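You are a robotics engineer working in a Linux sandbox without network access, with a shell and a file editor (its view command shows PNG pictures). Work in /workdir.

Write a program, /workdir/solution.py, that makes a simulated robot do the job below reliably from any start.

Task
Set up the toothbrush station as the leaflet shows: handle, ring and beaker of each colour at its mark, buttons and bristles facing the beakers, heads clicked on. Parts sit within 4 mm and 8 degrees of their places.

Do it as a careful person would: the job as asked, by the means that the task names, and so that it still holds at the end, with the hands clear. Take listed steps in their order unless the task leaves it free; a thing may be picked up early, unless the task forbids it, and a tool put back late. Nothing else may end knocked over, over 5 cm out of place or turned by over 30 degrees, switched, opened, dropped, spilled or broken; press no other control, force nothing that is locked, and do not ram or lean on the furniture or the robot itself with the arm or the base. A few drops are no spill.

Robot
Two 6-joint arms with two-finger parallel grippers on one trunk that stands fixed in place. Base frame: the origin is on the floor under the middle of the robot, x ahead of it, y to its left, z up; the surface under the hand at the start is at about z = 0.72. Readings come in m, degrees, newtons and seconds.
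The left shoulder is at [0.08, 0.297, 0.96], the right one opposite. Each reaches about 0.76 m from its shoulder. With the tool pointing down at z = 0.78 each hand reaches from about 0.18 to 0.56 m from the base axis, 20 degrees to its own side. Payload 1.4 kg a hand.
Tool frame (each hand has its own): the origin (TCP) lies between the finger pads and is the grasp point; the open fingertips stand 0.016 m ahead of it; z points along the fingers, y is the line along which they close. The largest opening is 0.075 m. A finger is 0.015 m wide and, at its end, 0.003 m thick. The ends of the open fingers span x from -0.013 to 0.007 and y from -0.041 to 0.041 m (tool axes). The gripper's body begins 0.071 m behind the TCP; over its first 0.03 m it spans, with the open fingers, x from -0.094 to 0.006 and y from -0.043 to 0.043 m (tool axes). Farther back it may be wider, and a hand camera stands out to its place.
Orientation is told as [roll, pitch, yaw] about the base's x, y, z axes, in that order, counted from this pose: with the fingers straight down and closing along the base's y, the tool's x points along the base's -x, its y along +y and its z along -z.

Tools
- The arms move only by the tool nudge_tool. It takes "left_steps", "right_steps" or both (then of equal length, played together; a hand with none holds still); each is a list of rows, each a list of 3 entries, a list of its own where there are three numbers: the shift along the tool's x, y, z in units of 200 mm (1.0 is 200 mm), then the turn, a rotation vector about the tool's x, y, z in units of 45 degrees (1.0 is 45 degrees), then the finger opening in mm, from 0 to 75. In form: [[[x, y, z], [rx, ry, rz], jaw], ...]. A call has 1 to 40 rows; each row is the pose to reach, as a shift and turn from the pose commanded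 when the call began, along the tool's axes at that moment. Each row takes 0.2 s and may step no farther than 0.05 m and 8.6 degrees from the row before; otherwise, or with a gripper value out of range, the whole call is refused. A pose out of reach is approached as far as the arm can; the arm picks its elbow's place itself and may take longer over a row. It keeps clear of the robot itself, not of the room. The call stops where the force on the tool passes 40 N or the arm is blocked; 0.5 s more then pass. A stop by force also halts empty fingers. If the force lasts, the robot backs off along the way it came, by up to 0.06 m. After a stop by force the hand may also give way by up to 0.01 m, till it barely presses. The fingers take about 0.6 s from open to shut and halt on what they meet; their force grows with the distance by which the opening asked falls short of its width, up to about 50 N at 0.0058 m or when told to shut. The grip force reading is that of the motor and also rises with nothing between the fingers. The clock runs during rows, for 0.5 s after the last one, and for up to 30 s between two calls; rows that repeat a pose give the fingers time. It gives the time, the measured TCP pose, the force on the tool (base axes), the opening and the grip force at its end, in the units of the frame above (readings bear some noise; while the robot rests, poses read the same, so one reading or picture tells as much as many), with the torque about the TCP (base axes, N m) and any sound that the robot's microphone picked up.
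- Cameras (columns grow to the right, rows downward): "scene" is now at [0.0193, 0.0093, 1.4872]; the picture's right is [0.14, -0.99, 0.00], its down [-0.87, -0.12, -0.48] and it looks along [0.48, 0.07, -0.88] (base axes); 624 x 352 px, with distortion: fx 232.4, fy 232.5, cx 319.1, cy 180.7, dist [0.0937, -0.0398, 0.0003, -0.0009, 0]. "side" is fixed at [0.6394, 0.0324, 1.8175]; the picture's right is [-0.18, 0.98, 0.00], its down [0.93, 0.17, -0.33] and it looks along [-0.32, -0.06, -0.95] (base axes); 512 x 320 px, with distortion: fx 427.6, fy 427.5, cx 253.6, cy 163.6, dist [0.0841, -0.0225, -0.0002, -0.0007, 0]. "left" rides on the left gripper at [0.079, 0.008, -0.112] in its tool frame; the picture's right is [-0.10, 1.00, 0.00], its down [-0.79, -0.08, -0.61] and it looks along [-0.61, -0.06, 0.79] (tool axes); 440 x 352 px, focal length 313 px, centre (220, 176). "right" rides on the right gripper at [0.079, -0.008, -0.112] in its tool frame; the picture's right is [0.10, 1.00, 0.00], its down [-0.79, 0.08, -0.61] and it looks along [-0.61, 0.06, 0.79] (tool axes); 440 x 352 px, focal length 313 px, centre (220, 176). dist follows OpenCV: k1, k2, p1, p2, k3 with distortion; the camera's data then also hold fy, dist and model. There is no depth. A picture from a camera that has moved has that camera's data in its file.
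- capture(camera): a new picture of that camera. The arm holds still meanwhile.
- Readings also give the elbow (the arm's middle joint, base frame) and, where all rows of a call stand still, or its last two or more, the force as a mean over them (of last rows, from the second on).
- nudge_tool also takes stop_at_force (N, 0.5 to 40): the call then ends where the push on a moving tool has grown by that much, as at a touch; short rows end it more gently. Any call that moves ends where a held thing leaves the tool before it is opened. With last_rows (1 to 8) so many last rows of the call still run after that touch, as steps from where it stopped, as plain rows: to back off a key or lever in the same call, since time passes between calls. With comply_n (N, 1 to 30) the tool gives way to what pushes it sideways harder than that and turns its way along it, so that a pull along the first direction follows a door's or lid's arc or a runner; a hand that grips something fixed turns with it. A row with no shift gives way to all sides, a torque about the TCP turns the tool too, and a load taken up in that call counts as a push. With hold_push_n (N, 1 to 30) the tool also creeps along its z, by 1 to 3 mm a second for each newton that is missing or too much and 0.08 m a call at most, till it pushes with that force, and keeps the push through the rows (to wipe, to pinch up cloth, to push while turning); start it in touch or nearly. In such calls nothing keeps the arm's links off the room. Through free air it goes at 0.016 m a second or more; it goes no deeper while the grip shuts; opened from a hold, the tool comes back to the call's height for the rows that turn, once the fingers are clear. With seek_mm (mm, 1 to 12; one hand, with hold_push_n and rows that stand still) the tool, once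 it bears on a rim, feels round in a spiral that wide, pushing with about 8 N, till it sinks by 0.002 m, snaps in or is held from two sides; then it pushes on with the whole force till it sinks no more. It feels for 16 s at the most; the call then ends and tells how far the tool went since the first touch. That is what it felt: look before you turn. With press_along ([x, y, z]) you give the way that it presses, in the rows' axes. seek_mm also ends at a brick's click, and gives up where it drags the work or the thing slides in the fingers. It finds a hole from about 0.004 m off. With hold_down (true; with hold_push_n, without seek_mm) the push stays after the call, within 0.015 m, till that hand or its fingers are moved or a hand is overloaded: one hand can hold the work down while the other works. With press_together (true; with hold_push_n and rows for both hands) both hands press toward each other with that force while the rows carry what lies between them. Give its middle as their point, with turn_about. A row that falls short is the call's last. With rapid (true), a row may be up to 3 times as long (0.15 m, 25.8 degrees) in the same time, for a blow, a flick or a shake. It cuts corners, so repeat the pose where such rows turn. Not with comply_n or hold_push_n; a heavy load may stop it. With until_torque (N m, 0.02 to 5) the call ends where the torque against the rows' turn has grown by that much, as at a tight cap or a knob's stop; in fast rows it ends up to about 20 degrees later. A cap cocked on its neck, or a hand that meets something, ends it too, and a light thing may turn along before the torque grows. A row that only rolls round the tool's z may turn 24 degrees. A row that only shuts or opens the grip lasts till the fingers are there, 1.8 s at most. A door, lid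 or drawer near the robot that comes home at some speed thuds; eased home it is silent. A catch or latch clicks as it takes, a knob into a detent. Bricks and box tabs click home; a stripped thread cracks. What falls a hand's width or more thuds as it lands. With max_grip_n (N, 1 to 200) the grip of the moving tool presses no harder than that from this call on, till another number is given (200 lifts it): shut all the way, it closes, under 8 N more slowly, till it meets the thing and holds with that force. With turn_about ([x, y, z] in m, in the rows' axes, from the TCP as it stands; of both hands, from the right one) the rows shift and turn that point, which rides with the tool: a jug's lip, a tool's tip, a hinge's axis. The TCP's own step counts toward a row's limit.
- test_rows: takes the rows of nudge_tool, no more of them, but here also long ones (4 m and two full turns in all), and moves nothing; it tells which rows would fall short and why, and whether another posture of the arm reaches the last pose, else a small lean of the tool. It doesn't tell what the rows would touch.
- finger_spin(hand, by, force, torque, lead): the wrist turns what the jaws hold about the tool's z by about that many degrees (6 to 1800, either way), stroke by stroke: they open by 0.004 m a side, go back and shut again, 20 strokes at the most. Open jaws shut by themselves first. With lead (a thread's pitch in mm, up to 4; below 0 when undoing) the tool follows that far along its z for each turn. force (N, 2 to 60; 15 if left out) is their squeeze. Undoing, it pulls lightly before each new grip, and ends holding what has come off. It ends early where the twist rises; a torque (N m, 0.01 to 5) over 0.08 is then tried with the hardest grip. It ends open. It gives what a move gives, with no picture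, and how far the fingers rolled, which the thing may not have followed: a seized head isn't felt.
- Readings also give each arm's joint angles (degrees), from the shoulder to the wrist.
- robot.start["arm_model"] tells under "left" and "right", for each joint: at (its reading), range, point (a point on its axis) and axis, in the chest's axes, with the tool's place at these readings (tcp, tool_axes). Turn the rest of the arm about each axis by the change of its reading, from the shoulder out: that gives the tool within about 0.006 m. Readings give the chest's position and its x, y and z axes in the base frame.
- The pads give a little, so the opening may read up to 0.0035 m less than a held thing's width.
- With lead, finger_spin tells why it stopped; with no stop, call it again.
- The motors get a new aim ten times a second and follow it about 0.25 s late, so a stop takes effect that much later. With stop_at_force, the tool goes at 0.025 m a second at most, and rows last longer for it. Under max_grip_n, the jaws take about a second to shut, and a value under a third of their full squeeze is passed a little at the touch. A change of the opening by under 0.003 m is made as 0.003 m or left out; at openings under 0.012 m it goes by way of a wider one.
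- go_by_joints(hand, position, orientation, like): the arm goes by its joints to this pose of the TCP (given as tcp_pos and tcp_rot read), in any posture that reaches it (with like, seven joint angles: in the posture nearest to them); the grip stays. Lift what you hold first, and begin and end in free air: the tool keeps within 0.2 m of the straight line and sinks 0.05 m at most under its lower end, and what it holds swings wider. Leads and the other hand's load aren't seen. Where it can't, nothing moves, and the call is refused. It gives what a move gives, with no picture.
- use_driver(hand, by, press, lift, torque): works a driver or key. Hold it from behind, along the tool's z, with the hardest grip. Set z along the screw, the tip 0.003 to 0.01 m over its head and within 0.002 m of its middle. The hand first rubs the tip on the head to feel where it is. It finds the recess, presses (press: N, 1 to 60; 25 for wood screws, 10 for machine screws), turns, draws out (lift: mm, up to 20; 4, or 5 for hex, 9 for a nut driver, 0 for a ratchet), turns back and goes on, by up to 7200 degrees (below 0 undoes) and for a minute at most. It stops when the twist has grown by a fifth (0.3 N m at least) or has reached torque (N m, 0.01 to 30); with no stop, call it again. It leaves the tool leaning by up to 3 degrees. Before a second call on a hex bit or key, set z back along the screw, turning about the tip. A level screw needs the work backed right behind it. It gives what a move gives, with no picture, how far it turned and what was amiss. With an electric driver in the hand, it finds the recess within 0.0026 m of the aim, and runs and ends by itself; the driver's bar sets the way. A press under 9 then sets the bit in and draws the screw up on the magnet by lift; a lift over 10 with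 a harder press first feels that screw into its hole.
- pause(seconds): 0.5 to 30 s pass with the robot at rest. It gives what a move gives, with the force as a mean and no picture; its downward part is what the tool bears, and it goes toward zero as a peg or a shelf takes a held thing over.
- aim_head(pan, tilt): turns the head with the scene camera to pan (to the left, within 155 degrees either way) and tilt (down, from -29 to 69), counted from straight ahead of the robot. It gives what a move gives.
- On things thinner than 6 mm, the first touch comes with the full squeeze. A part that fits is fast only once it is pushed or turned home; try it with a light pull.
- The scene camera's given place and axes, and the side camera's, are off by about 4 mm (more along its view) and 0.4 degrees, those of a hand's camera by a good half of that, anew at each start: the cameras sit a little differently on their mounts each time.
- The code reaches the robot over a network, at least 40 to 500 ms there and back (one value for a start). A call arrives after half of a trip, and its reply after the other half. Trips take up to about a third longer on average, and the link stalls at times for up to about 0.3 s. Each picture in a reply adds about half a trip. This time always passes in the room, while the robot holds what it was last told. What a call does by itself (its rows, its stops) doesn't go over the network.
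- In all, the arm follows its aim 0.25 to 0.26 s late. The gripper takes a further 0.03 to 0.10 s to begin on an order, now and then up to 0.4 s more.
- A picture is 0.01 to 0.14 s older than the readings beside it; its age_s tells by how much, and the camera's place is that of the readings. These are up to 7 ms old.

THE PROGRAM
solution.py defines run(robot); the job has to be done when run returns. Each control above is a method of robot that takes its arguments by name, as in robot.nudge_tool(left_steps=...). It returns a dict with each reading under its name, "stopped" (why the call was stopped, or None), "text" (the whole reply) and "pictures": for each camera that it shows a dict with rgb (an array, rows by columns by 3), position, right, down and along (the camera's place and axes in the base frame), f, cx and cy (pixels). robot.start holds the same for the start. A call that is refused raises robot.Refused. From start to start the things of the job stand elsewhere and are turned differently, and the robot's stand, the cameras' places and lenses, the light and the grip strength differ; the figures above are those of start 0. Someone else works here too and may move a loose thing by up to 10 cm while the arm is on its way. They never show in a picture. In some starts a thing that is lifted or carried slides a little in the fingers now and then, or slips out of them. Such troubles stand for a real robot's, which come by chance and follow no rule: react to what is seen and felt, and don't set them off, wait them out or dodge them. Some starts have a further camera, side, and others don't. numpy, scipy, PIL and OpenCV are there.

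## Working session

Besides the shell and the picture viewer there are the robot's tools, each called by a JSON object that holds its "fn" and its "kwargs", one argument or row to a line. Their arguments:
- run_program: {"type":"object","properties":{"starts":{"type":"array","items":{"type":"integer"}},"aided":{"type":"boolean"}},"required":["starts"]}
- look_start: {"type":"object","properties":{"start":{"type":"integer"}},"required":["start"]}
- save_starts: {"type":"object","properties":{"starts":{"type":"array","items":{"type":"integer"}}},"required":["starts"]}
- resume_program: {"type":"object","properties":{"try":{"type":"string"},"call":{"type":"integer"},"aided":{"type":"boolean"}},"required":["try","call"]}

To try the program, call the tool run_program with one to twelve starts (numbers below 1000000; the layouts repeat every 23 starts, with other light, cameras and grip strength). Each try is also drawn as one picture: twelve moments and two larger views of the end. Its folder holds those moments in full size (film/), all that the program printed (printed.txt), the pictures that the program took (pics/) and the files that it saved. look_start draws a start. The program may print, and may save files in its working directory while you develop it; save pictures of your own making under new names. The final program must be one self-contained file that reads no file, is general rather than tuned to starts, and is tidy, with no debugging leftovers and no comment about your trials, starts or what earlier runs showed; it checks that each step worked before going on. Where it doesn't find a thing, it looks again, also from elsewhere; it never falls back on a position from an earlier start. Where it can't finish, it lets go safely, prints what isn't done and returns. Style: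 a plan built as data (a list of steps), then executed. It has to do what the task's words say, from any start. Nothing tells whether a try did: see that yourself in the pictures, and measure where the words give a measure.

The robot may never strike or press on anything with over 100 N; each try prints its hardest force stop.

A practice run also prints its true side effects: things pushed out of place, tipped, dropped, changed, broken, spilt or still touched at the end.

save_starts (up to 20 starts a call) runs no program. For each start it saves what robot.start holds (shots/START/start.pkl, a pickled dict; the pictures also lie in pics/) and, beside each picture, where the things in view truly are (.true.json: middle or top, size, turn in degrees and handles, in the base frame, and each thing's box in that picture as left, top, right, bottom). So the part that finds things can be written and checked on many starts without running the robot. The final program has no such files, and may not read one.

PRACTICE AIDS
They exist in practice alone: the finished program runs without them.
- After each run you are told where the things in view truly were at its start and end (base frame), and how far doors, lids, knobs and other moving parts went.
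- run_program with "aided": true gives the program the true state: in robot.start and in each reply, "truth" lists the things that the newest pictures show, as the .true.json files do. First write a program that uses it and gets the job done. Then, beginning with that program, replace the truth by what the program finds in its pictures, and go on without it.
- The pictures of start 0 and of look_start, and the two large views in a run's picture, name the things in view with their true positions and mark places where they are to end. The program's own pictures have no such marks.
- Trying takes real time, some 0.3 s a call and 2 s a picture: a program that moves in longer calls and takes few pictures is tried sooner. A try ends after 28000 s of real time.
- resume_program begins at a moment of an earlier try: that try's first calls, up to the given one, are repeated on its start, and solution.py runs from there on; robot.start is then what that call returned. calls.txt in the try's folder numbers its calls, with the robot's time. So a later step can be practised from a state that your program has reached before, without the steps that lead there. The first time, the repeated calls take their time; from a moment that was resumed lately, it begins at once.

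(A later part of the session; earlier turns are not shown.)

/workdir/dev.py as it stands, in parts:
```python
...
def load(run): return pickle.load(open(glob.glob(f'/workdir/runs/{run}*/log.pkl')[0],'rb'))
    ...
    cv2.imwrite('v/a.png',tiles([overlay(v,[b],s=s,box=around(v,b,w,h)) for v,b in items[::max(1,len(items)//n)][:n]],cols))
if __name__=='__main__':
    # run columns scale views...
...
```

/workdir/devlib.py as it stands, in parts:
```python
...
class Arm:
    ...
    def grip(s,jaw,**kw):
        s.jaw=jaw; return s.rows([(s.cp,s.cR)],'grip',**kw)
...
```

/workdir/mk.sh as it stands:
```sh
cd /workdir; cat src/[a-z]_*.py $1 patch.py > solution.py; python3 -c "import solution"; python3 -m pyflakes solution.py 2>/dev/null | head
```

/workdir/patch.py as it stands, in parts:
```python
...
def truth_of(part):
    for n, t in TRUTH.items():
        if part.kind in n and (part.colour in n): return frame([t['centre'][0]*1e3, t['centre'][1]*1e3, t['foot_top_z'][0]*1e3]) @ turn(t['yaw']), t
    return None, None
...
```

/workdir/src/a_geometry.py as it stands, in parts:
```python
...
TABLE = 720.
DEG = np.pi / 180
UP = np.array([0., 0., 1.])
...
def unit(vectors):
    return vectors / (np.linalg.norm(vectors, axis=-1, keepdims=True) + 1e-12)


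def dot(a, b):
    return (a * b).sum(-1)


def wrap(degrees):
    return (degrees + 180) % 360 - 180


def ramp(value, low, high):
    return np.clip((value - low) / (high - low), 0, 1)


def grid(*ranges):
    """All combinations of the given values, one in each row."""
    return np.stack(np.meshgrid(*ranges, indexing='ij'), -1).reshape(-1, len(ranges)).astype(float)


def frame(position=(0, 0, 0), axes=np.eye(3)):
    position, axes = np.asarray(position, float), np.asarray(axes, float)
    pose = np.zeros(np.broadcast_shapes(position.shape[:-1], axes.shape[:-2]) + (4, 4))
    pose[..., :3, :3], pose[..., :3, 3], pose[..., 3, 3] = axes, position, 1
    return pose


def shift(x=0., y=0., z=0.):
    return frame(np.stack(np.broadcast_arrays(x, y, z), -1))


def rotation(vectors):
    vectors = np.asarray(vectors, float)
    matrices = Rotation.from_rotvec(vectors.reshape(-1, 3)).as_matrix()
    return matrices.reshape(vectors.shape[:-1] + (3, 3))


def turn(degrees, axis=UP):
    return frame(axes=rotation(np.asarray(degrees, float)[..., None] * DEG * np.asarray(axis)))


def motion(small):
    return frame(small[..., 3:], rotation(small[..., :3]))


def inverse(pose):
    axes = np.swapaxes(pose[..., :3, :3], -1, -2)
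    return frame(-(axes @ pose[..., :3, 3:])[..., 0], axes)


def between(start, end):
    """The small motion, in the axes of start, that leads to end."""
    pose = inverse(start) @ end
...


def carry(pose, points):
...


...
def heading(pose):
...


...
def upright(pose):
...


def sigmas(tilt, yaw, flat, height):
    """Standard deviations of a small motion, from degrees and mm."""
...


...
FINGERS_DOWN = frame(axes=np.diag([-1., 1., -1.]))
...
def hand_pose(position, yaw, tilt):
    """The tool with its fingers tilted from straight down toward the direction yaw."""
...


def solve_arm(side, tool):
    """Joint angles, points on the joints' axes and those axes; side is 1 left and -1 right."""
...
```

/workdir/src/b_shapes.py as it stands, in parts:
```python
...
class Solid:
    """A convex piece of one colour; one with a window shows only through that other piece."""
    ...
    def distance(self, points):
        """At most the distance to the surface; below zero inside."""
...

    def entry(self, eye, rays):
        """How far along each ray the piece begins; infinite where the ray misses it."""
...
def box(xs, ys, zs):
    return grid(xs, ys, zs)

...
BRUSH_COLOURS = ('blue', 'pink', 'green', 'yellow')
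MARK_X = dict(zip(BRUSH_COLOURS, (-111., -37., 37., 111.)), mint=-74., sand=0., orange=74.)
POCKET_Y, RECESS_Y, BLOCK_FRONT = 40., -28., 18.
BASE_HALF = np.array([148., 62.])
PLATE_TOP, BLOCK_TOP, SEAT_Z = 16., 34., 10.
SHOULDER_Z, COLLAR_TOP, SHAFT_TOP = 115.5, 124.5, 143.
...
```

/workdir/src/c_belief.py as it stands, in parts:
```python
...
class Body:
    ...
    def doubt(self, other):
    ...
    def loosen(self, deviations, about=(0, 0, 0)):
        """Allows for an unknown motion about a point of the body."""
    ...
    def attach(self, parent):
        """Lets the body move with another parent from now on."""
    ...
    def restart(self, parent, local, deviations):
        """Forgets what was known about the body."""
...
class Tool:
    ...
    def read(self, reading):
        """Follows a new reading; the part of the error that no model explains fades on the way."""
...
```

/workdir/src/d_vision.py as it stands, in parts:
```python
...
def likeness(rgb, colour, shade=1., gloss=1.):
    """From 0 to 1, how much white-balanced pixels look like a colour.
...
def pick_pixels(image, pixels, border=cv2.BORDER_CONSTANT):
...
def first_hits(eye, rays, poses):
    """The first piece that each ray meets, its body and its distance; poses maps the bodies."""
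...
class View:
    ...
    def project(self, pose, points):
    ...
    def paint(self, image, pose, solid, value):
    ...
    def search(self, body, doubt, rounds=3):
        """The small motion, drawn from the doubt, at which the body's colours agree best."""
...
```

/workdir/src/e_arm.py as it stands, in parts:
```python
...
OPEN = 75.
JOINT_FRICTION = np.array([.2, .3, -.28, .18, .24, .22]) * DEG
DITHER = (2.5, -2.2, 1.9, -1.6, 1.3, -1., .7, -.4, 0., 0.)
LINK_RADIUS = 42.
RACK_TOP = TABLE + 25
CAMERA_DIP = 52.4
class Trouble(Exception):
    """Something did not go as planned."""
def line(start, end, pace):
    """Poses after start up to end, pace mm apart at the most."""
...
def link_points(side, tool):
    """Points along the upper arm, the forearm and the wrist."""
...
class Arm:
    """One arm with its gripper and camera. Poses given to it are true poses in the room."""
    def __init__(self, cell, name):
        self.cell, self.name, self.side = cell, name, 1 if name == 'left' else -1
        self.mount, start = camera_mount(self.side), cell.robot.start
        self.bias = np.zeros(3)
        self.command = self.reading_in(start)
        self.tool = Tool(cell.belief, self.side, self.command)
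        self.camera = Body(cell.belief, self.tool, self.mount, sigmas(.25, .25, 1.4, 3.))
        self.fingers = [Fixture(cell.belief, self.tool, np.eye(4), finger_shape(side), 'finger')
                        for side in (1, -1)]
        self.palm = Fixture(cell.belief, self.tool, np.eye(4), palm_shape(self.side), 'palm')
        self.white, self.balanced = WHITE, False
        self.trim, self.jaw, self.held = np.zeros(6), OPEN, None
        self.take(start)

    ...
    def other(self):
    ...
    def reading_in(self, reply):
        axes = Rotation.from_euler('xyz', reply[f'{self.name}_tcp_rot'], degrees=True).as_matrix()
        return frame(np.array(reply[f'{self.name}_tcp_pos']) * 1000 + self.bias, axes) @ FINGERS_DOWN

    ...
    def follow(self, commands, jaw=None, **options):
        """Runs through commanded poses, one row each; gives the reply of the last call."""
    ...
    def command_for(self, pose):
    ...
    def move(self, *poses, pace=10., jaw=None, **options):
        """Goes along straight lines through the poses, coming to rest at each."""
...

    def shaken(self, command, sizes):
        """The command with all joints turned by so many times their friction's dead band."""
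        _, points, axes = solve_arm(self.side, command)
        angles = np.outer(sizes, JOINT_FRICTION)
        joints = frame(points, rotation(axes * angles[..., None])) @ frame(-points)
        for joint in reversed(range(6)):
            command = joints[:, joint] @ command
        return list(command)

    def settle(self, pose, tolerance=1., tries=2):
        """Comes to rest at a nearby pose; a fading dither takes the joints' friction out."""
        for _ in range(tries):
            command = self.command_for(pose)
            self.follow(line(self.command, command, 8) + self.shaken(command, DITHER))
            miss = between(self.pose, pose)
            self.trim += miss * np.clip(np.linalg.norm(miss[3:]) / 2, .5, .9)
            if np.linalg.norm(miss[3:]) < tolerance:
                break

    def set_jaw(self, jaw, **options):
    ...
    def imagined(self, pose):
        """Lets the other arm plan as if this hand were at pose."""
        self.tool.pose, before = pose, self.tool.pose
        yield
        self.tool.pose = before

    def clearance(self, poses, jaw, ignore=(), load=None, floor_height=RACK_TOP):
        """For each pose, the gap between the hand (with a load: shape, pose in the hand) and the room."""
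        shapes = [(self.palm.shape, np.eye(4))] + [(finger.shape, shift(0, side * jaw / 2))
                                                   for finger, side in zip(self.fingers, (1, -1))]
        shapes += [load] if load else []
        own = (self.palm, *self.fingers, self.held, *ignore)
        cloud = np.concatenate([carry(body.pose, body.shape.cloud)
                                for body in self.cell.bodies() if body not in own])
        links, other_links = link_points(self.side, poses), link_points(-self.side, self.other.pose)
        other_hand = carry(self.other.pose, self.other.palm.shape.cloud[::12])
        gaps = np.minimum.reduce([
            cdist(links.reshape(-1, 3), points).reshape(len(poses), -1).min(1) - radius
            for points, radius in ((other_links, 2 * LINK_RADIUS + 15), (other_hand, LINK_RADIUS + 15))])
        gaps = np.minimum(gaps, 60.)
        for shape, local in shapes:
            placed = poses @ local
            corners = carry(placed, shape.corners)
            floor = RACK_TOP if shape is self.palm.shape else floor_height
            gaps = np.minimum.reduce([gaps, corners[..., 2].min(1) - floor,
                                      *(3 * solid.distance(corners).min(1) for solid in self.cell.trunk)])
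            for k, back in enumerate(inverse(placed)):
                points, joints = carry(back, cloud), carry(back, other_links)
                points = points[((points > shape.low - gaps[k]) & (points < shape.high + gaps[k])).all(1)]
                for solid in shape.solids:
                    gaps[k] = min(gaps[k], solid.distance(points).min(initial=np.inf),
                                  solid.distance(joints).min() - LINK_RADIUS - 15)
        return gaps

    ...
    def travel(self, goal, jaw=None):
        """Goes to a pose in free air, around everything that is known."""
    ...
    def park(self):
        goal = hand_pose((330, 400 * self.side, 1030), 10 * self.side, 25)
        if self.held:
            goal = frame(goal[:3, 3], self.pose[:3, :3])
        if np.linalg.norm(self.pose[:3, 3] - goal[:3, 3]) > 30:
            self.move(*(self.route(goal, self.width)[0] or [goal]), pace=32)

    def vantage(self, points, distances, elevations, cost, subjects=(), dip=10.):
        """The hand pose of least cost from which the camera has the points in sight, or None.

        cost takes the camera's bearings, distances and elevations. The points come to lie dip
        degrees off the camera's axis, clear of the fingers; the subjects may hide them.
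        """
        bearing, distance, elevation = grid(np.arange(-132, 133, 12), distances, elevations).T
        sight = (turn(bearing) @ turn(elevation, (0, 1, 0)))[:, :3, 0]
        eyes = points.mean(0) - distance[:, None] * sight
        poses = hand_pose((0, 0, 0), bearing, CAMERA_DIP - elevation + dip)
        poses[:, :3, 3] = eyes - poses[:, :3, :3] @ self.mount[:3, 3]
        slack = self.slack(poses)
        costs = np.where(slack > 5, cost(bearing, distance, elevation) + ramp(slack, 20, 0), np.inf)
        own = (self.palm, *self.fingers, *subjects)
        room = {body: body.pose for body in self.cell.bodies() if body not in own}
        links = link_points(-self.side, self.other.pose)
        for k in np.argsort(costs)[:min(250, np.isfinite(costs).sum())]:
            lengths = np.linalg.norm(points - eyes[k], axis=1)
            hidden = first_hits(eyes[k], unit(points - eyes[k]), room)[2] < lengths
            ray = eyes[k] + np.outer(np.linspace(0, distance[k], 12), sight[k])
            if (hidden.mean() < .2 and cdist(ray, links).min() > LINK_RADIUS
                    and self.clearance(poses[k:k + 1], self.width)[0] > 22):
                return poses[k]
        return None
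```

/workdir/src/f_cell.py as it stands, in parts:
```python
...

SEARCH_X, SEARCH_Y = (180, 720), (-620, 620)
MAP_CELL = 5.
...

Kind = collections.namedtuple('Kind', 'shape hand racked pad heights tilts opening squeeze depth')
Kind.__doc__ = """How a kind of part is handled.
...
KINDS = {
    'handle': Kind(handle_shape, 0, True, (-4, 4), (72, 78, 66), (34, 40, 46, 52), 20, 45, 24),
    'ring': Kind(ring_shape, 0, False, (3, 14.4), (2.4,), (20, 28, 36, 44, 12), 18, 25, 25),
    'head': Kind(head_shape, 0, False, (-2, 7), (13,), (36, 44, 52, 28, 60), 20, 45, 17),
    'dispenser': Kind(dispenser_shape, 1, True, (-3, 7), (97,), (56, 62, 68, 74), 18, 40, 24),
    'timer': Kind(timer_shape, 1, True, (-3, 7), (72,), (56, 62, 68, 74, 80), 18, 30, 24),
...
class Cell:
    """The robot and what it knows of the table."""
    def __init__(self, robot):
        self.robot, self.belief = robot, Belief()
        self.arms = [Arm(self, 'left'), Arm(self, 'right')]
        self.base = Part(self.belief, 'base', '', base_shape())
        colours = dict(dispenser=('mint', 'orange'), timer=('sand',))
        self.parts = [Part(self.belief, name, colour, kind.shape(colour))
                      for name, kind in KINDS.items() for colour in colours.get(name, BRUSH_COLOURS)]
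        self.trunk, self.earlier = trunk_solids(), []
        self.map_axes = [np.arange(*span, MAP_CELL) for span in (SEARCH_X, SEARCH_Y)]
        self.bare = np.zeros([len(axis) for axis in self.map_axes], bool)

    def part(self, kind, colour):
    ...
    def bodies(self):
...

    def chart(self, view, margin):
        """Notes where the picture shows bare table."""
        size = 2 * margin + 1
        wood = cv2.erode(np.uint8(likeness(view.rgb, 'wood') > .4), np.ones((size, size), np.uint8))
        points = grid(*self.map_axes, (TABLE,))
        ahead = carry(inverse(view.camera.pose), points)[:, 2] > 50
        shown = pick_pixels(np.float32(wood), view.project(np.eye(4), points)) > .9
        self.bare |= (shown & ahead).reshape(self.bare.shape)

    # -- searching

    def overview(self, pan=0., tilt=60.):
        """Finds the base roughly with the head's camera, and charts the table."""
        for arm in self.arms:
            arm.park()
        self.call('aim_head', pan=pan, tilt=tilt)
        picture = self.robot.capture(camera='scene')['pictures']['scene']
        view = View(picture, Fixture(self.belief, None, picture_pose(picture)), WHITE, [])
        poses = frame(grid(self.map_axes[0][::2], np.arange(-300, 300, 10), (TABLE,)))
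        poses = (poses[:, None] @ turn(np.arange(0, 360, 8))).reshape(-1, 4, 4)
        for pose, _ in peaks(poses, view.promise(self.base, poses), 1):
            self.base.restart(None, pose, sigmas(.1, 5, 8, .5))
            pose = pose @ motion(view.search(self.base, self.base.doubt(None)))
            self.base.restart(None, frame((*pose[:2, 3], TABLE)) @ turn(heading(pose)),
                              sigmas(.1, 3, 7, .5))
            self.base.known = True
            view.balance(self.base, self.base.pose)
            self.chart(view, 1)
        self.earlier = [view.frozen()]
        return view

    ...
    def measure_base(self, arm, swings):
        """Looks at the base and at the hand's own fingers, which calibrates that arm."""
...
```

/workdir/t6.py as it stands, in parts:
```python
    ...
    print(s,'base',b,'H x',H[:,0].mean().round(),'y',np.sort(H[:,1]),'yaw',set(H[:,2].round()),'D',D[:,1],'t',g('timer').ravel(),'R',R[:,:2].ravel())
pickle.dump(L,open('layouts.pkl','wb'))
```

```bash
cd /workdir; python3 - <<'E'
p='src/e_arm.py'; s=open(p).read()
s=s.replace("""JOINT_FRICTION = np.array([.2, .3, -.28, .18, .24, .22]) * DEG
""","""JOINT_FRICTION = np.array([.2, .3, -.28, .18, .24, .22]) * DEG
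JOINT_STIFFNESS = np.array([80e3, 80e3, 80e3, 10e3, 10e3, 10e3])
""")
a=s.index("    def shaken(self"); b=s.index("    def settle(self")
s=s[:a]+'''    def bent(self, command, size, force=(0, 0, 0), point=(0, 0, 0)):
        """The command with all joints turned by size times their friction's dead band, and by
        as much as they give when the hand presses with a force at a point of the tool."""
        _, points, axes = solve_arm(self.side, command)
        torques = dot(np.cross(carry(command, np.array([point], float)) - points, force), axes)
        angles = size * JOINT_FRICTION + torques / JOINT_STIFFNESS
        for joint in (frame(points, rotation(axes * angles[:, None])) @ frame(-points))[::-1]:
            command = joint @ command
        return command

    def creep(self, pose, pace=1.5, force=(0, 0, 0), point=(0, 0, 0)):
        """Goes slowly to a pose and presses there; a dither keeps the joints from sticking."""
        commands = line(self.command, self.bent(self.command_for(pose), 0, force, point), pace)
        sizes = [1.2 * (-1) ** k for k in range(len(commands))] + list(DITHER[-5:])
        return self.follow([self.bent(command, size)
                            for command, size in zip(commands + commands[-1:] * 5, sizes)])

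    def relax(self):
        """Stops pressing, without moving."""
        self.follow(line(self.command, self.command_for(self.pose), 5))

'''+s[b:]
s=s.replace("self.follow(line(self.command, command, 8) + self.shaken(command, DITHER))","self.follow(line(self.command, command, 8) + [self.bent(command, size) for size in DITHER])")
s=s.replace("""        cloud = np.concatenate([carry(body.pose, body.shape.cloud)
                                for body in self.cell.bodies() if body not in own])
""","""        cloud = np.concatenate([self.cell.wall] + [carry(body.pose, body.shape.cloud)
                                                   for body in self.cell.bodies() if body not in own])
""")
open(p,'w').write(s)

p='src/f_cell.py'; s=open(p).read()
s=s.replace("SEARCH_X, SEARCH_Y = (180, 720), (-620, 620)","SEARCH_X, SEARCH_Y = (180, 820), (-620, 620)")
s=s.replace("""        self.bare = np.zeros([len(axis) for axis in self.map_axes], bool)
""","""        self.room, self.wall = np.zeros([len(axis) for axis in self.map_axes]), np.zeros((0, 3))
""")
a=s.index("    def chart(self"); b=s.index("    # -- searching")
s=s[:a]+'''    def chart(self, view):
        """Maps how much bare table lies round each place, and the leaflet that hides the rest."""
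        wood = np.float32(likeness(view.rgb, 'wood') > .4)
        view.paint(wood, self.base.pose, Solid(None, box(*np.c_[self.base.shape.low - 8,
                                                                self.base.shape.high + 8])), 1)
        bare = pick_pixels(wood, view.project(np.eye(4), grid(*self.map_axes, (TABLE,))))
        bare = cv2.medianBlur(np.uint8(bare > .5).reshape(self.room.shape), 3)
        self.room = MAP_CELL * (cv2.distanceTransform(bare, cv2.DIST_L2, 5)
                                - cv2.distanceTransform(1 - bare, cv2.DIST_L2, 5))
        farthest = (bare * self.map_axes[0][:, None]).max(0)
        self.wall = np.array([(x + 10, y, z) for x, y in zip(farthest[::2], self.map_axes[1][::2])
                              for z in TABLE + np.arange(0, 300, 15) if x > 500]).reshape(-1, 3)

    def room_at(self, points):
        cells = (points[..., :2] - [SEARCH_X[0], SEARCH_Y[0]]) / MAP_CELL
        return pick_pixels(self.room, cells[..., ::-1], cv2.BORDER_REPLICATE)

'''+s[b:]
s=s.replace("self.chart(view, 1)","self.chart(view)")
s=s.replace("poses = frame(grid(self.map_axes[0][::2], np.arange(-300, 300, 10), (TABLE,)))","poses = frame(grid(np.arange(240, 700, 10), np.arange(-300, 300, 10), (TABLE,)))")
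s=s.replace("""Kind = collections.namedtuple('Kind', 'shape hand racked pad heights tilts opening squeeze depth')""","""Kind = collections.namedtuple('Kind', 'shape hand racked pad heights tilts opening squeeze depth')""")
open(p,'w').write(s)
E
cat > src/g_work.py <<'E'
# ---------------------------------------------------------------------------- picking and placing

APPROACH = 45.
FEELING_OFFSETS = ((0, 0), (0, 0), (1, 0), (-1, 0), (0, 1), (0, -1), (1.3, 1.3), (-1.3, -1.3),
                   (1.3, -1.3), (-1.3, 1.3))
CLICK_FORCES = (5, 9, 13, 17, 21, 25, 29, 33)


def holder_of(cell, part):
    """The body that takes a part, and the part's place on it."""
    if part.kind in ('ring', 'head'):
        return cell.part('handle', part.colour), shift(z=SHOULDER_Z if part.kind == 'ring' else COLLAR_TOP)
    return cell.base, shift(MARK_X[part.colour], RECESS_Y if part.kind == 'beaker' else POCKET_Y, SEAT_Z)


def seat_of(cell, part):
    holder, local = holder_of(cell, part)
    return holder.pose @ local


def rise_of(cell, part):
    """Where the part's foot is, seen from its seat."""
    return (inverse(seat_of(cell, part)) @ part.pose)[:3, 3]


def width_of(part, height):
    """The part's width across the fingers at a height."""
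    solid = next(solid for solid in part.shape.solids[::-1]
                 if solid.low[2] <= height and solid.low[1] < 0 < solid.high[1])
    return 2 * solid.high[0] if height > solid.high[2] else 2 * (
        100 - solid.entry(np.array([100., 0, height]), np.array([[-1., 0, 0]]))[0])


def backed_off(poses, distance):
    """Tool poses drawn back along the fingers."""
    return poses @ shift(z=-distance)


class Grasp:
    """A hand's pose on a part, and the turn about its axis with which the part is set in."""

    def __init__(self, part, height, tilt, yaw, twist=0.):
        kind = KINDS[part.kind]
        self.local = hand_pose((0, 0, height), yaw, tilt) @ shift(-kind.pad[0], 0, -kind.pad[1])
        self.height, self.tilt, self.yaw, self.twist = height, tilt, yaw, twist
        self.width = width_of(part, height)
        self.opening = min(self.width + kind.opening, OPEN)


def best_of(arm, paths, jaw, ignore, bonus):
    """Of paths (rows of tool poses), the index and the merit of the roomiest one within reach."""
    slack = arm.slack(paths).min(1)
    hope = np.minimum(slack / 2, 12) + bonus
    best = None, -np.inf
    for k in np.argsort(-hope):
        if slack[k] > 3 and hope[k] > best[1]:
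            gap = arm.clearance(paths[k], jaw, ignore, floor_height=-np.inf).min()
            merit = hope[k] - 3 * max(0, 6 - gap) - .5 * max(0, 14 - gap)
            if gap > 0 and merit > best[1]:
                best = k, merit
    return best


def plan_grasp(cell, arm, part):
    """The grasp that leaves the most room both where the part stands and at its seat."""
    kind, seat, start = KINDS[part.kind], seat_of(cell, part), upright(part.pose)
    holder = holder_of(cell, part)[0]
    yaws = {'handle': np.array([90.]), 'head': np.arange(50., 131, 10)}.get(part.kind, np.arange(0., 360, 10))
    best = None, -np.inf
    for rank, (height, tilt) in enumerate(itertools.product(kind.heights, kind.tilts)):
        if 12 - rank * .7 < best[1]:
            break
        grasps = [Grasp(part, height, tilt, yaw) for yaw in yaws]
        tools = np.array([grasp.local for grasp in grasps])
        taking = start @ np.stack([tools, backed_off(tools, APPROACH), shift(z=30) @ tools], 1)
        setting = seat @ np.stack([tools, backed_off(tools, 25), shift(z=kind.depth + 8) @ tools], 1)
        in_hand = carry(inverse(tools[0]), part.shape.cloud)
        if min(solid.distance(in_hand).min() for solid in arm.palm.shape.solids) < 4:
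            continue
        ignore = (part, holder, cell.part('ring', part.colour)) if holder is not cell.base else (part,)
        groups = [[k] for k in range(len(yaws))] if part.has_front else [list(range(len(yaws)))]
        for group in groups:
            square = -abs(wrap(yaws[group] - 90)) / 40
            take, first = best_of(arm, taking[group], grasps[0].opening, (part,), 0 * square)
            put, second = best_of(arm, setting[group], grasps[0].width + 6, ignore, square)
            if take is not None and put is not None and min(first, second) - rank * .7 > best[1]:
                grasp = grasps[group[take]]
                grasp.twist = yaws[group[put]] - grasp.yaw
                best = grasp, min(first, second) - rank * .7
    if best[0] is None:
        raise Trouble(f'there is no clear grasp of the {part.name}')
    return best[0]


def pick(cell, arm, part):
    """Takes a part from where it stands."""
    arm.other.park()
    kind, grasp = KINDS[part.kind], plan_grasp(cell, arm, part)
    say('   grasp', grasp.height, grasp.tilt, grasp.yaw, grasp.twist)
    stance = upright(part.pose)

    def goal():
        pose = part.pose if part.kind != 'ring' else upright(part.pose)
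        return (pose if part.has_front else pose @ turn(heading(stance) - heading(pose))) @ grasp.local

    arm.travel(backed_off(goal(), APPROACH), grasp.opening)
    if not cell.look(arm, part)[part]:
        part.known = False
        raise Trouble(f'the {part.name} is no longer where it was')
    arm.move(backed_off(goal(), 22), pace=8)
    arm.settle(goal(), tries=1)
    if cell.look(arm, part)[part] is False:
        arm.move(backed_off(arm.pose, APPROACH))
        part.known = False
        raise Trouble(f'the {part.name} is no longer where it was')
    if np.linalg.norm(between(arm.pose, goal())[3:]) > 1.2:
        arm.settle(goal(), tries=1)
    say('   miss', between(arm.pose, goal())[3:])
    arm.set_jaw(0, max_grip_n=kind.squeeze)
    say('   width', arm.width, grasp.width)
    if abs(arm.width - grasp.width) > 5:
        arm.set_jaw(grasp.opening)
        arm.move(backed_off(arm.pose, APPROACH))
        raise Trouble(f'the fingers missed the {part.name}')
    part.attach(arm.tool)
    arm.held, arm.grasp, part.placed = part, grasp, False
    part.loosen(sigmas(1.5, 3, 1.2, .6), (0, 0, grasp.height))
    arm.move(shift(z=kind.depth + 12 if kind.racked else 30) @ arm.pose, pace=6)


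def watch(cell, carrier, goal, point, subjects):
    """Sets the other hand's camera where it sees a point from the side, with the carrier at goal."""
    observer = carrier.other
    facing = heading(goal @ FINGERS_DOWN)
    points = point + grid((-8, 8), (-8, 8), (2, 14))
    with carrier.imagined(goal):
        pose = observer.vantage(points, (150, 180, 210, 250, 300), (15, 25, 35, 45),
                                lambda bearing, far, elevation: abs(abs(wrap(bearing - facing)) - 80) / 25
                                + far / 60 + abs(elevation - 28) / 25, subjects)
    if pose is None:
        raise Trouble('the other hand finds no place to watch from')
    observer.travel(pose, OPEN)


def place(cell, arm, part):
    """Sets the held part into its seat, watched by the other hand, and lets it go."""
    kind, holder, grasp = KINDS[part.kind], holder_of(cell, part)[0], arm.grasp
    facing = heading(seat_of(cell, part) @ turn(grasp.twist) @ grasp.local @ FINGERS_DOWN)

    def goal(height, offset=(0, 0)):
        pose = seat_of(cell, part) @ shift(*offset, height)
        if not part.has_front:
            pose = pose @ turn(facing - heading(pose @ inverse(part.local) @ FINGERS_DOWN))
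        return pose @ inverse(part.local)

    hover = goal(kind.depth + 8)
    watch(cell, arm, hover, carry(seat_of(cell, part), np.array([[0, 0, kind.depth]]))[0], (part, holder))
    arm.travel(frame(-50 * turn(facing)[:3, 0] + 6 * UP) @ hover)
    cell.look(arm, part, holder)
    arm.move(goal(kind.depth + 10), pace=8)
    arm.settle(goal(kind.depth + 7), tries=1)
    cell.look(arm.other, part, holder)
    cell.look(arm, part, holder)
    say('   hover', rise_of(cell, part), 'doubt', np.sqrt(np.diag(part.doubt(holder))) / sigmas(1, 1, 1, 1))
    entered = max(kind.depth - 9, -3)
    for offset in FEELING_OFFSETS:
        arm.settle(goal(kind.depth + 3, offset), tries=1)
        cell.look(arm.other, part, holder)
        if np.linalg.norm(rise_of(cell, part)[:2] - offset) > .7:
            arm.settle(goal(kind.depth + 3, offset), tries=1)
        say('   above', rise_of(cell, part), 'rot', between(seat_of(cell, part), part.pose)[:3] / DEG)
        arm.creep(goal(entered, offset))
        say('   peck', np.array(offset), '->', rise_of(cell, part), arm.force)
        if rise_of(cell, part)[2] < (kind.depth + entered) / 2 + 1:
            break
    else:
        raise Trouble(f'the {part.name} does not go in')
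    foot = inverse(arm.pose) @ part.pose
    arm.creep(goal(-2), 2)
    say('   down', rise_of(cell, part), arm.force)
    for force in CLICK_FORCES if part.kind == 'head' else (2,):
        reply = arm.creep(goal(-1), 4, -force * UP, foot[:3, 3])
        say('   push', force, rise_of(cell, part), between(seat_of(cell, part), part.pose)[:3] / DEG, arm.force)
        if 'click' in reply['text']:
            break
    arm.creep(goal(rise_of(cell, part)[2] - 1), 5)
    say('   eased', rise_of(cell, part), arm.force)
    arm.set_jaw(arm.width + 8)
    arm.held, part.placed = None, True
    part.attach(holder)
    part.loosen(sigmas(1, 2, .6, 1.5))
    arm.move(backed_off(arm.pose, APPROACH), pace=6)
    cell.look(arm.other, part, holder)
    cell.look(arm, part, holder)
    say('   left', rise_of(cell, part), 'rot', between(seat_of(cell, part), part.pose)[:3] / DEG)


E
cat > sim.py <<'E'
# offline kinematic run of the planners on the saved layouts
from dev import *
import dev, traceback
LAY=pickle.load(open('layouts.pkl','rb'))
VERB=[False]
def say(*a):
    if VERB[0]: print(*a)
dev.say=say
class Fake:
    def __init__(s,k):
        s.start=pickle.load(open(f'shots/{k}/start.pkl','rb')); s.rep={x:v for x,v in s.start.items() if x!='pictures'}; s.t=0; s.pics=0; s.grip={}; s.trace=[]
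    def nudge_tool(s,**a):
        for n in('left','right'):
            if n+'_steps' not in a: continue
            arm=[x for x in s.cell.arms if x.name==n][0]; P0=arm.reading_in(s.rep); last=P0
            for r in a[n+'_steps']:
                P=P0@motion(np.r_[np.array(r[1])*45*DEG,np.array(r[0])*200]); w=between(last,P); last=P
                assert np.linalg.norm(w[3:])<50 and np.linalg.norm(w[:3])<8.6*DEG,('row too long',w)
            s.t+=.2*len(a[n+'_steps'])+.8
            s.rep[n+'_tcp_pos']=P[:3,3]/1000; s.rep[n+'_tcp_rot']=Rotation.from_matrix((P@FINGERS_DOWN)[:3,:3]).as_euler('xyz',degrees=True)
            s.rep[n+'_width']=(r[2] if r[2]>0 else s.grip.get(n,0))/1000
        return dict(s.rep,stopped=None,text='click')
def make(k,base=None):
    R=Fake(k); c=Cell(R); R.cell=c; T=LAY[k]
    for p in [c.base]+c.parts:
        t=[t for n,t in T.items() if p.kind in n and p.colour in n]
        if p.kind=='head':
            h=c.part('handle',p.colour); p.local=frame((hx-92,y0+222+62*BRUSH_COLOURS.index(p.colour),725))@turn(-90)
        else: t=t[0]; p.local=frame([t['centre'][0]*1e3,t['centre'][1]*1e3,t['foot_top_z'][0]*1e3])@turn(t['yaw'])
        p.known=True
        if p.name=='yellow handle':
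            hs=[c.part('handle',x).pose[:3,3] for x in BRUSH_COLOURS]; hx=np.median([h[0] for h in hs]); y0=round((np.mean([h[1] for h in hs])-315)/50)*50
    if base is not None: c.base.local=frame((*base[:2],720))@turn(base[2])
    X,Y=np.meshgrid(*c.map_axes,indexing='ij'); c.hx,c.y0=hx,y0
    bare=np.uint8((X>hx-265)&~((abs(Y-y0)>178)&(abs(Y-y0)<456)&(X>hx-237)&(X<hx+62))&~((abs(Y-y0+50)<215)&(X>hx+85+(160+y0-Y)*.16))&(X<hx+330))
    loc=carry(inverse(c.base.pose),np.c_[X.ravel(),Y.ravel(),X.ravel()*0+720]); bare|=(abs(loc[:,:2])<BASE_HALF+8).all(1).reshape(X.shape)
    c.room=MAP_CELL*(cv2.distanceTransform(bare,cv2.DIST_L2,5)-cv2.distanceTransform(1-bare,cv2.DIST_L2,5))
    far=(bare*X).max(0); c.wall=np.array([(x+10,y,z) for x,y in zip(far[::2],c.map_axes[1][::2]) for z in TABLE+np.arange(0,300,15) if x>500])
    def look(arm,*parts): R.pics+=1; return {p:True for p in (c.base,*parts)}
    c.look=look; c.observe=lambda *a:True; c.view=None
    return c,R
_pg=dev.plan_grasp
def pg(cell,arm,part):
    g=_pg(cell,arm,part); cell.robot.grip[arm.name]=g.width; cell.robot.trace.append(f'{part.colour[:1]}{part.kind[:4]} t{g.tilt} y{g.yaw:.0f}>{g.yaw+g.twist:.0f}'); return g
dev.plan_grasp=pg
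if __name__=='__main__':
  for k in map(int,sys.argv[1:]):
    c,R=make(k); t0=time.process_time()
    for a in c.arms: a.park()
    for part in c.parts:
        arm=c.arms[KINDS[part.kind].hand]
        try: pick(c,arm,part); place(c,arm,part)
        except Trouble as e:
            print('  !',k,e); arm.held=None; arm.jaw=75
        part.restart(holder_of(c,part)[0],holder_of(c,part)[1],sigmas(1,1,1,1)); part.placed=True
    print(k,f'{R.t:.0f}s {R.pics} pics cpu {time.process_time()-t0:.0f}',' | '.join(R.trace))
E
python3 sim.py 0 18
```

```text
  ! 0 the other hand finds no place to watch from
  ! 0 the other hand finds no place to watch from
  ! 0 the other hand finds no place to watch from
  ! 0 the other hand finds no place to watch from
  ! 0 the other hand finds no place to watch from
0 834s 122 pics cpu 21 bhand t34 y90>90 | phand t34 y90>90 | ghand t34 y90>90 | yhand t34 y90>90 | bring t28 y270>90 | pring t20 y0>90 | gring t20 y0>90 | yring t28 y30>70 | bhead t36 y100>100 | phead t36 y120>120 | ghead t36 y120>120 | yhead t36 y90>90 | mdisp t62 y110>90 | odisp t62 y60>90 | stime t62 y130>90 | bbeak t40 y110>90 | pbeak t40 y160>120 | gbeak t48 y30>130 | ybeak t40 y10>120
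  ! 18 the other hand finds no place to watch from
  ! 18 the other hand finds no place to watch from
  ! 18 the other hand finds no place to watch from
  ! 18 the other hand finds no place to watch from
  ! 18 the other hand finds no place to watch from
  ! 18 the other hand finds no place to watch from
18 800s 116 pics cpu 20 bhand t34 y90>90 | phand t34 y90>90 | ghand t34 y90>90 | yhand t52 y90>90 | bring t20 y70>90 | pring t28 y210>90 | gring t36 y200>80 | yring t44 y190>60 | bhead t36 y90>90 | phead t36 y100>100 | ghead t36 y80>80 | yhead t44 y60>60 | mdisp t68 y100>90 | odisp t68 y60>90 | stime t62 y40>90 | bbeak t40 y100>90 | pbeak t40 y150>120 | gbeak t48 y30>130 | ybeak t48 y0>130
```

```bash
cd /workdir; python3 - <<'E'
p='src/g_work.py'; s=open(p).read()
s=s.replace("""    arm.other.park()
    kind, grasp = KINDS[part.kind], plan_grasp(cell, arm, part)
""","""    if np.linalg.norm(arm.other.pose[:2, 3] - part.pose[:2, 3]) < 220:
        arm.other.park()
    with arm.other.imagined(arm.other.rest):
        kind, grasp = KINDS[part.kind], plan_grasp(cell, arm, part)
""")
open(p,'w').write(s)
p='src/e_arm.py'; s=open(p).read()
s=s.replace("""        goal = hand_pose((330, 400 * self.side, 1030), 10 * self.side, 25)
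        if self.held:
            goal = frame(goal[:3, 3], self.pose[:3, :3])
""","""        goal = frame(self.rest[:3, 3], self.pose[:3, :3]) if self.held else self.rest
""")
s=s.replace("""        self.trim, self.jaw, self.held = np.zeros(6), OPEN, None
""","""        self.rest = hand_pose((330, 400 * self.side, 1030), 10 * self.side, 25)
        self.trim, self.jaw, self.held, self.grasp = np.zeros(6), OPEN, None, None
""")
s=s.replace("""        self.tool.pose, before = pose, self.tool.pose
        yield
        self.tool.pose = before
""","""        self.tool.pose, before = pose, self.tool.pose
        try:
            yield
        finally:
            self.tool.pose = before
""")
open(p,'w').write(s)
E
sed -i "s/print('  !',k,e)/print('  !',k,part.name,e)/" sim.py; python3 sim.py 0 18 | grep '!'
```

```text
  ! 0 yellow handle the other hand finds no place to watch from
  ! 0 yellow ring the other hand finds no place to watch from
  ! 0 mint dispenser the other hand finds no place to watch from
  ! 0 orange dispenser the other hand finds no place to watch from
  ! 0 sand timer the other hand finds no place to watch from
  ! 18 yellow handle the other hand finds no place to watch from
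  ! 18 yellow ring the other hand finds no place to watch from
  ! 18 yellow head the other hand finds no place to watch from
  ! 18 mint dispenser the other hand finds no place to watch from
  ! 18 orange dispenser the other hand finds no place to watch from
  ! 18 sand timer the other hand finds no place to watch from
```

```bash
cd /workdir; cat > t15.py <<'E'
from sim import *
import sim
def diag(self, points, distances, elevations, cost, subjects=(), dip=10.):
    bearing, distance, elevation = grid(np.arange(-132, 133, 12), distances, elevations).T
    sight = (turn(bearing) @ turn(elevation, (0, 1, 0)))[:, :3, 0]
    eyes = points.mean(0) - distance[:, None] * sight
    poses = hand_pose((0, 0, 0), bearing, CAMERA_DIP - elevation + dip)
    poses[:, :3, 3] = eyes - poses[:, :3, :3] @ self.mount[:3, 3]
    slack = self.slack(poses)
    own = (self.palm, *self.fingers, *subjects)
    room = {body: body.pose for body in self.cell.bodies() if body not in own}
    links = link_points(-self.side, self.other.pose)
    for d in (150,210,300):
      for e in elevations:
        row=''
        for k in np.nonzero((distance==d)&(elevation==e))[0]:
            if slack[k]<5: row+='.'; continue
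            lengths = np.linalg.norm(points - eyes[k], axis=1)
            hidden = first_hits(eyes[k], unit(points - eyes[k]), room)[2] < lengths
            ray = eyes[k] + np.outer(np.linspace(0, distance[k], 12), sight[k]); g=self.clearance(poses[k:k + 1], self.width)[0]
            row+='h' if hidden.mean()>=.2 else 'l' if cdist(ray, links).min() < LINK_RADIUS else 'c' if g<0 else 'n' if g<22 else 'O'
        print(d,e,row)
c,R=make(0)
for a in c.arms: a.park()
v=Arm.vantage
for part in c.parts:
    arm=c.arms[KINDS[part.kind].hand]
    if part.name in('yellow handle','mint dispenser','sand timer'):
        pick(c,arm,part); Arm.vantage=diag; print(part.name)
        try: place(c,arm,part)
        except Trouble: arm.held=None
        Arm.vantage=v
    part.restart(holder_of(c,part)[0],holder_of(c,part)[1],sigmas(1,1,1,1)); part.placed=True
E
python3 t15.py
```

```text
yellow handle
150 15 ......ccccccccccccccc..
150 25 .....ccccccccccccchhcc.
150 35 .....cccccccccccccccccc
150 45 ....ccccccccccccccccccc
210 15 .......cccccccccchnnh..
210 25 ......cccccccccccchhh..
210 35 .....ccccccccccccccccc.
210 45 .....cccccccccccccccccc
300 15 ........cccccccnnhnc...
300 25 .......ccccccnnnnnhh...
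300 35 ......cccchccccccnnnn..
300 45 ......cccchcccccccccnn.
mint dispenser
150 15 .hhhhhccccccccchh......
150 25 .hhhhhccccccccchh......
150 35 hhhhhhccccccccchhh.....
150 45 hhhhhhccccccccchhh.....
210 15 ..hhhhccccccccch.......
210 25 .hhhhhcccchhccchh......
210 35 .hhhhhccccccccchh......
210 45 hhhhhhccccccccchhh.....
300 15 ...hhhncccccccc........
300 25 ..hhhhcccchhccch.......
300 35 ..hhhhcccchcccch.......
300 45 ..hhhhcccchcccch.......
sand timer
150 15 .hhhhhccccccccch.......
150 25 hhhhhhccccccccch.......
150 35 hhhhhhccccccccchh......
150 45 hhhhhhccccccccchhh.....
210 15 .hhhhhcccchhccc........
210 25 .hhhhhcccchcccch.......
210 35 hhhhhhccccccccch.......
210 45 hhhhhhccccccccch.......
300 15 ..hhhhcccchhccc........
300 25 ..hhhhcccchcccc........
300 35 ..hhhhcccchcccc........
300 45 ..hhhhcccchchcc........
```

```bash
cd /workdir; python3 - <<'E'
p='src/e_arm.py'; s=open(p).read()
a=s.index("    def vantage(self")
s=s[:a]+'''    def vantage(self, points, distances, elevations, cost, subjects=()):
        """The hand pose of least cost from which the camera has the points in sight, or None.

        cost takes the camera's bearings, distances and elevations. The points come to lie off the
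        camera's axis, clear of the fingers; the subjects may hide them.
        """
        bearing, distance, elevation, skew = grid(np.arange(-128, 129, 8), distances, elevations,
                                                  (0, -18, 18)).T
        sight = (turn(bearing) @ turn(elevation, (0, 1, 0)))[:, :3, 0]
        eyes = points.mean(0) - distance[:, None] * sight
        poses = hand_pose((0, 0, 0), bearing, CAMERA_DIP - elevation + 10)
        poses = poses @ turn(skew, self.mount[:3, 1])
        poses[:, :3, 3] = eyes - poses[:, :3, :3] @ self.mount[:3, 3]
        slack = self.slack(poses)
        other_hand = carry(self.other.pose, self.other.palm.shape.cloud[::12])
        apart = cdist(carry(poses, np.array([[0., 0, -20]]))[:, 0], other_hand).min(1)
        costs = cost(bearing, distance, elevation) + ramp(slack, 20, 0) + abs(skew) / 25
        usable = np.nonzero((slack > 5) & (apart > 45))[0]
        own = (self.palm, *self.fingers, *subjects)
        room = {body: body.pose for body in self.cell.bodies() if body not in own}
        links = link_points(-self.side, self.other.pose)
        for k in usable[np.argsort(costs[usable])]:
            lengths = np.linalg.norm(points - eyes[k], axis=1)
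            hidden = first_hits(eyes[k], unit(points - eyes[k]), room)[2] < lengths
            ray = eyes[k] + np.outer(np.linspace(0, distance[k], 12), sight[k])
            if (hidden.mean() < .3 and cdist(ray, links).min() > LINK_RADIUS
                    and self.clearance(poses[k:k + 1], self.width)[0] > 20):
                say('   vantage', bearing[k], distance[k], elevation[k], skew[k])
                return poses[k]
        return None


'''
open(p,'w').write(s)
p='src/g_work.py'; s=open(p).read()
s=s.replace("(150, 180, 210, 250, 300), (15, 25, 35, 45)","(160, 190, 220, 260, 300, 350, 400), (12, 20, 28, 36, 45)")
open(p,'w').write(s)
E
python3 - <<'E'
s=open('/workdir/sim.py').read()
s=s.replace("    if VERB[0]: print(*a)\n","    if VERB[0]: print(*a)\n    if 'vantage' in a[0]: CUR[0].trace[-1]+=' [%d %d %d %d]'%a[1:]\n").replace("VERB=[False]","VERB=[False]; CUR=[0]").replace("R.cell=c;","R.cell=c; CUR[0]=R;")
open('/workdir/sim.py','w').write(s)
E
python3 sim.py 0 & python3 sim.py 18; wait
```

```text
18 952s 152 pics cpu 34 bhand t34 y90>90 [80 260 20 0] | phand t34 y90>90 [72 260 20 0] | ghand t34 y90>90 [80 260 20 0] | yhand t52 y90>90 [72 260 20 -18] | bring t20 y70>90 [80 260 12 0] | pring t28 y210>90 [80 260 12 0] | gring t36 y200>80 [80 260 12 0] | yring t44 y190>60 [48 300 12 0] | bhead t36 y90>90 [88 260 12 0] | phead t36 y100>100 [96 260 12 0] | ghead t36 y80>80 [72 260 12 0] | yhead t44 y60>60 [48 300 20 0] | mdisp t68 y100>90 [-64 300 12 0] | odisp t68 y60>90 [-64 260 12 -18] | stime t62 y40>90 [-64 300 20 18] | bbeak t40 y100>90 [-80 260 20 0] | pbeak t40 y150>120 [-48 260 12 0] | gbeak t48 y30>130 [-40 260 12 0] | ybeak t48 y0>130 [-40 260 12 0]
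0 945s 152 pics cpu 35 bhand t34 y90>90 [72 260 20 0] | phand t34 y90>90 [72 260 20 0] | ghand t34 y90>90 [72 260 20 0] | yhand t34 y90>90 [72 300 28 0] | bring t28 y270>90 [72 260 12 0] | pring t20 y0>90 [72 260 12 0] | gring t20 y0>90 [72 260 12 0] | yring t28 y30>70 [48 260 12 0] | bhead t36 y100>100 [88 260 12 0] | phead t36 y120>120 [104 260 12 0] | ghead t36 y120>120 [104 260 12 0] | yhead t36 y90>90 [72 260 12 0] | mdisp t62 y110>90 [-72 300 12 0] | odisp t62 y60>90 [-72 300 12 0] | stime t62 y130>90 [-72 300 20 18] | bbeak t40 y110>90 [-88 260 20 0] | pbeak t40 y160>120 [-64 300 28 0] | gbeak t48 y30>130 [-48 260 12 0] | ybeak t40 y10>120 [-56 260 12 0]
```

```bash
cd /workdir; cat > exp5.py <<'E'


def survey(cell):
    cell.overview()
    for arm in cell.arms:
        cell.measure_base(arm, (0, 45)); arm.park()
    y0 = cell.base.pose[1, 3]; x0 = cell.base.pose[0, 3]
    for arm, kinds in zip(cell.arms, (('handle', 'ring', 'head'), ('dispenser', 'timer', 'beaker'))):
        parts = [p for p in cell.parts if p.kind in kinds]
        spots = [(x, y0 + arm.side * y) for x, y in ((500, 310), (350, 310), (600, 310), (400, 420), (400, 220))]
        say(cell.search(arm, parts, spots), [p.name for p in parts if not p.known])
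        arm.park()

def run(robot):
    cell = Cell(robot)
    survey(cell)
    for name in ('pink handle', 'pink ring', 'pink head', 'mint dispenser', 'sand timer', 'pink beaker'):
        part = cell.part(*name.split()[::-1])
        arm = cell.arms[KINDS[part.kind].hand]; NOTE[0] = part.name; say('==', part.name)
        try:
            pick(cell, arm, part); place(cell, arm, part)
        except Trouble as e:
            say('!', e)
            if arm.held: arm.set_jaw(40); arm.held = None; part.attach(None); arm.move(backed_off(arm.pose, 45))
    for arm in cell.arms: arm.park()
E
sh mk.sh exp5.py
```

```text
(no output)
```

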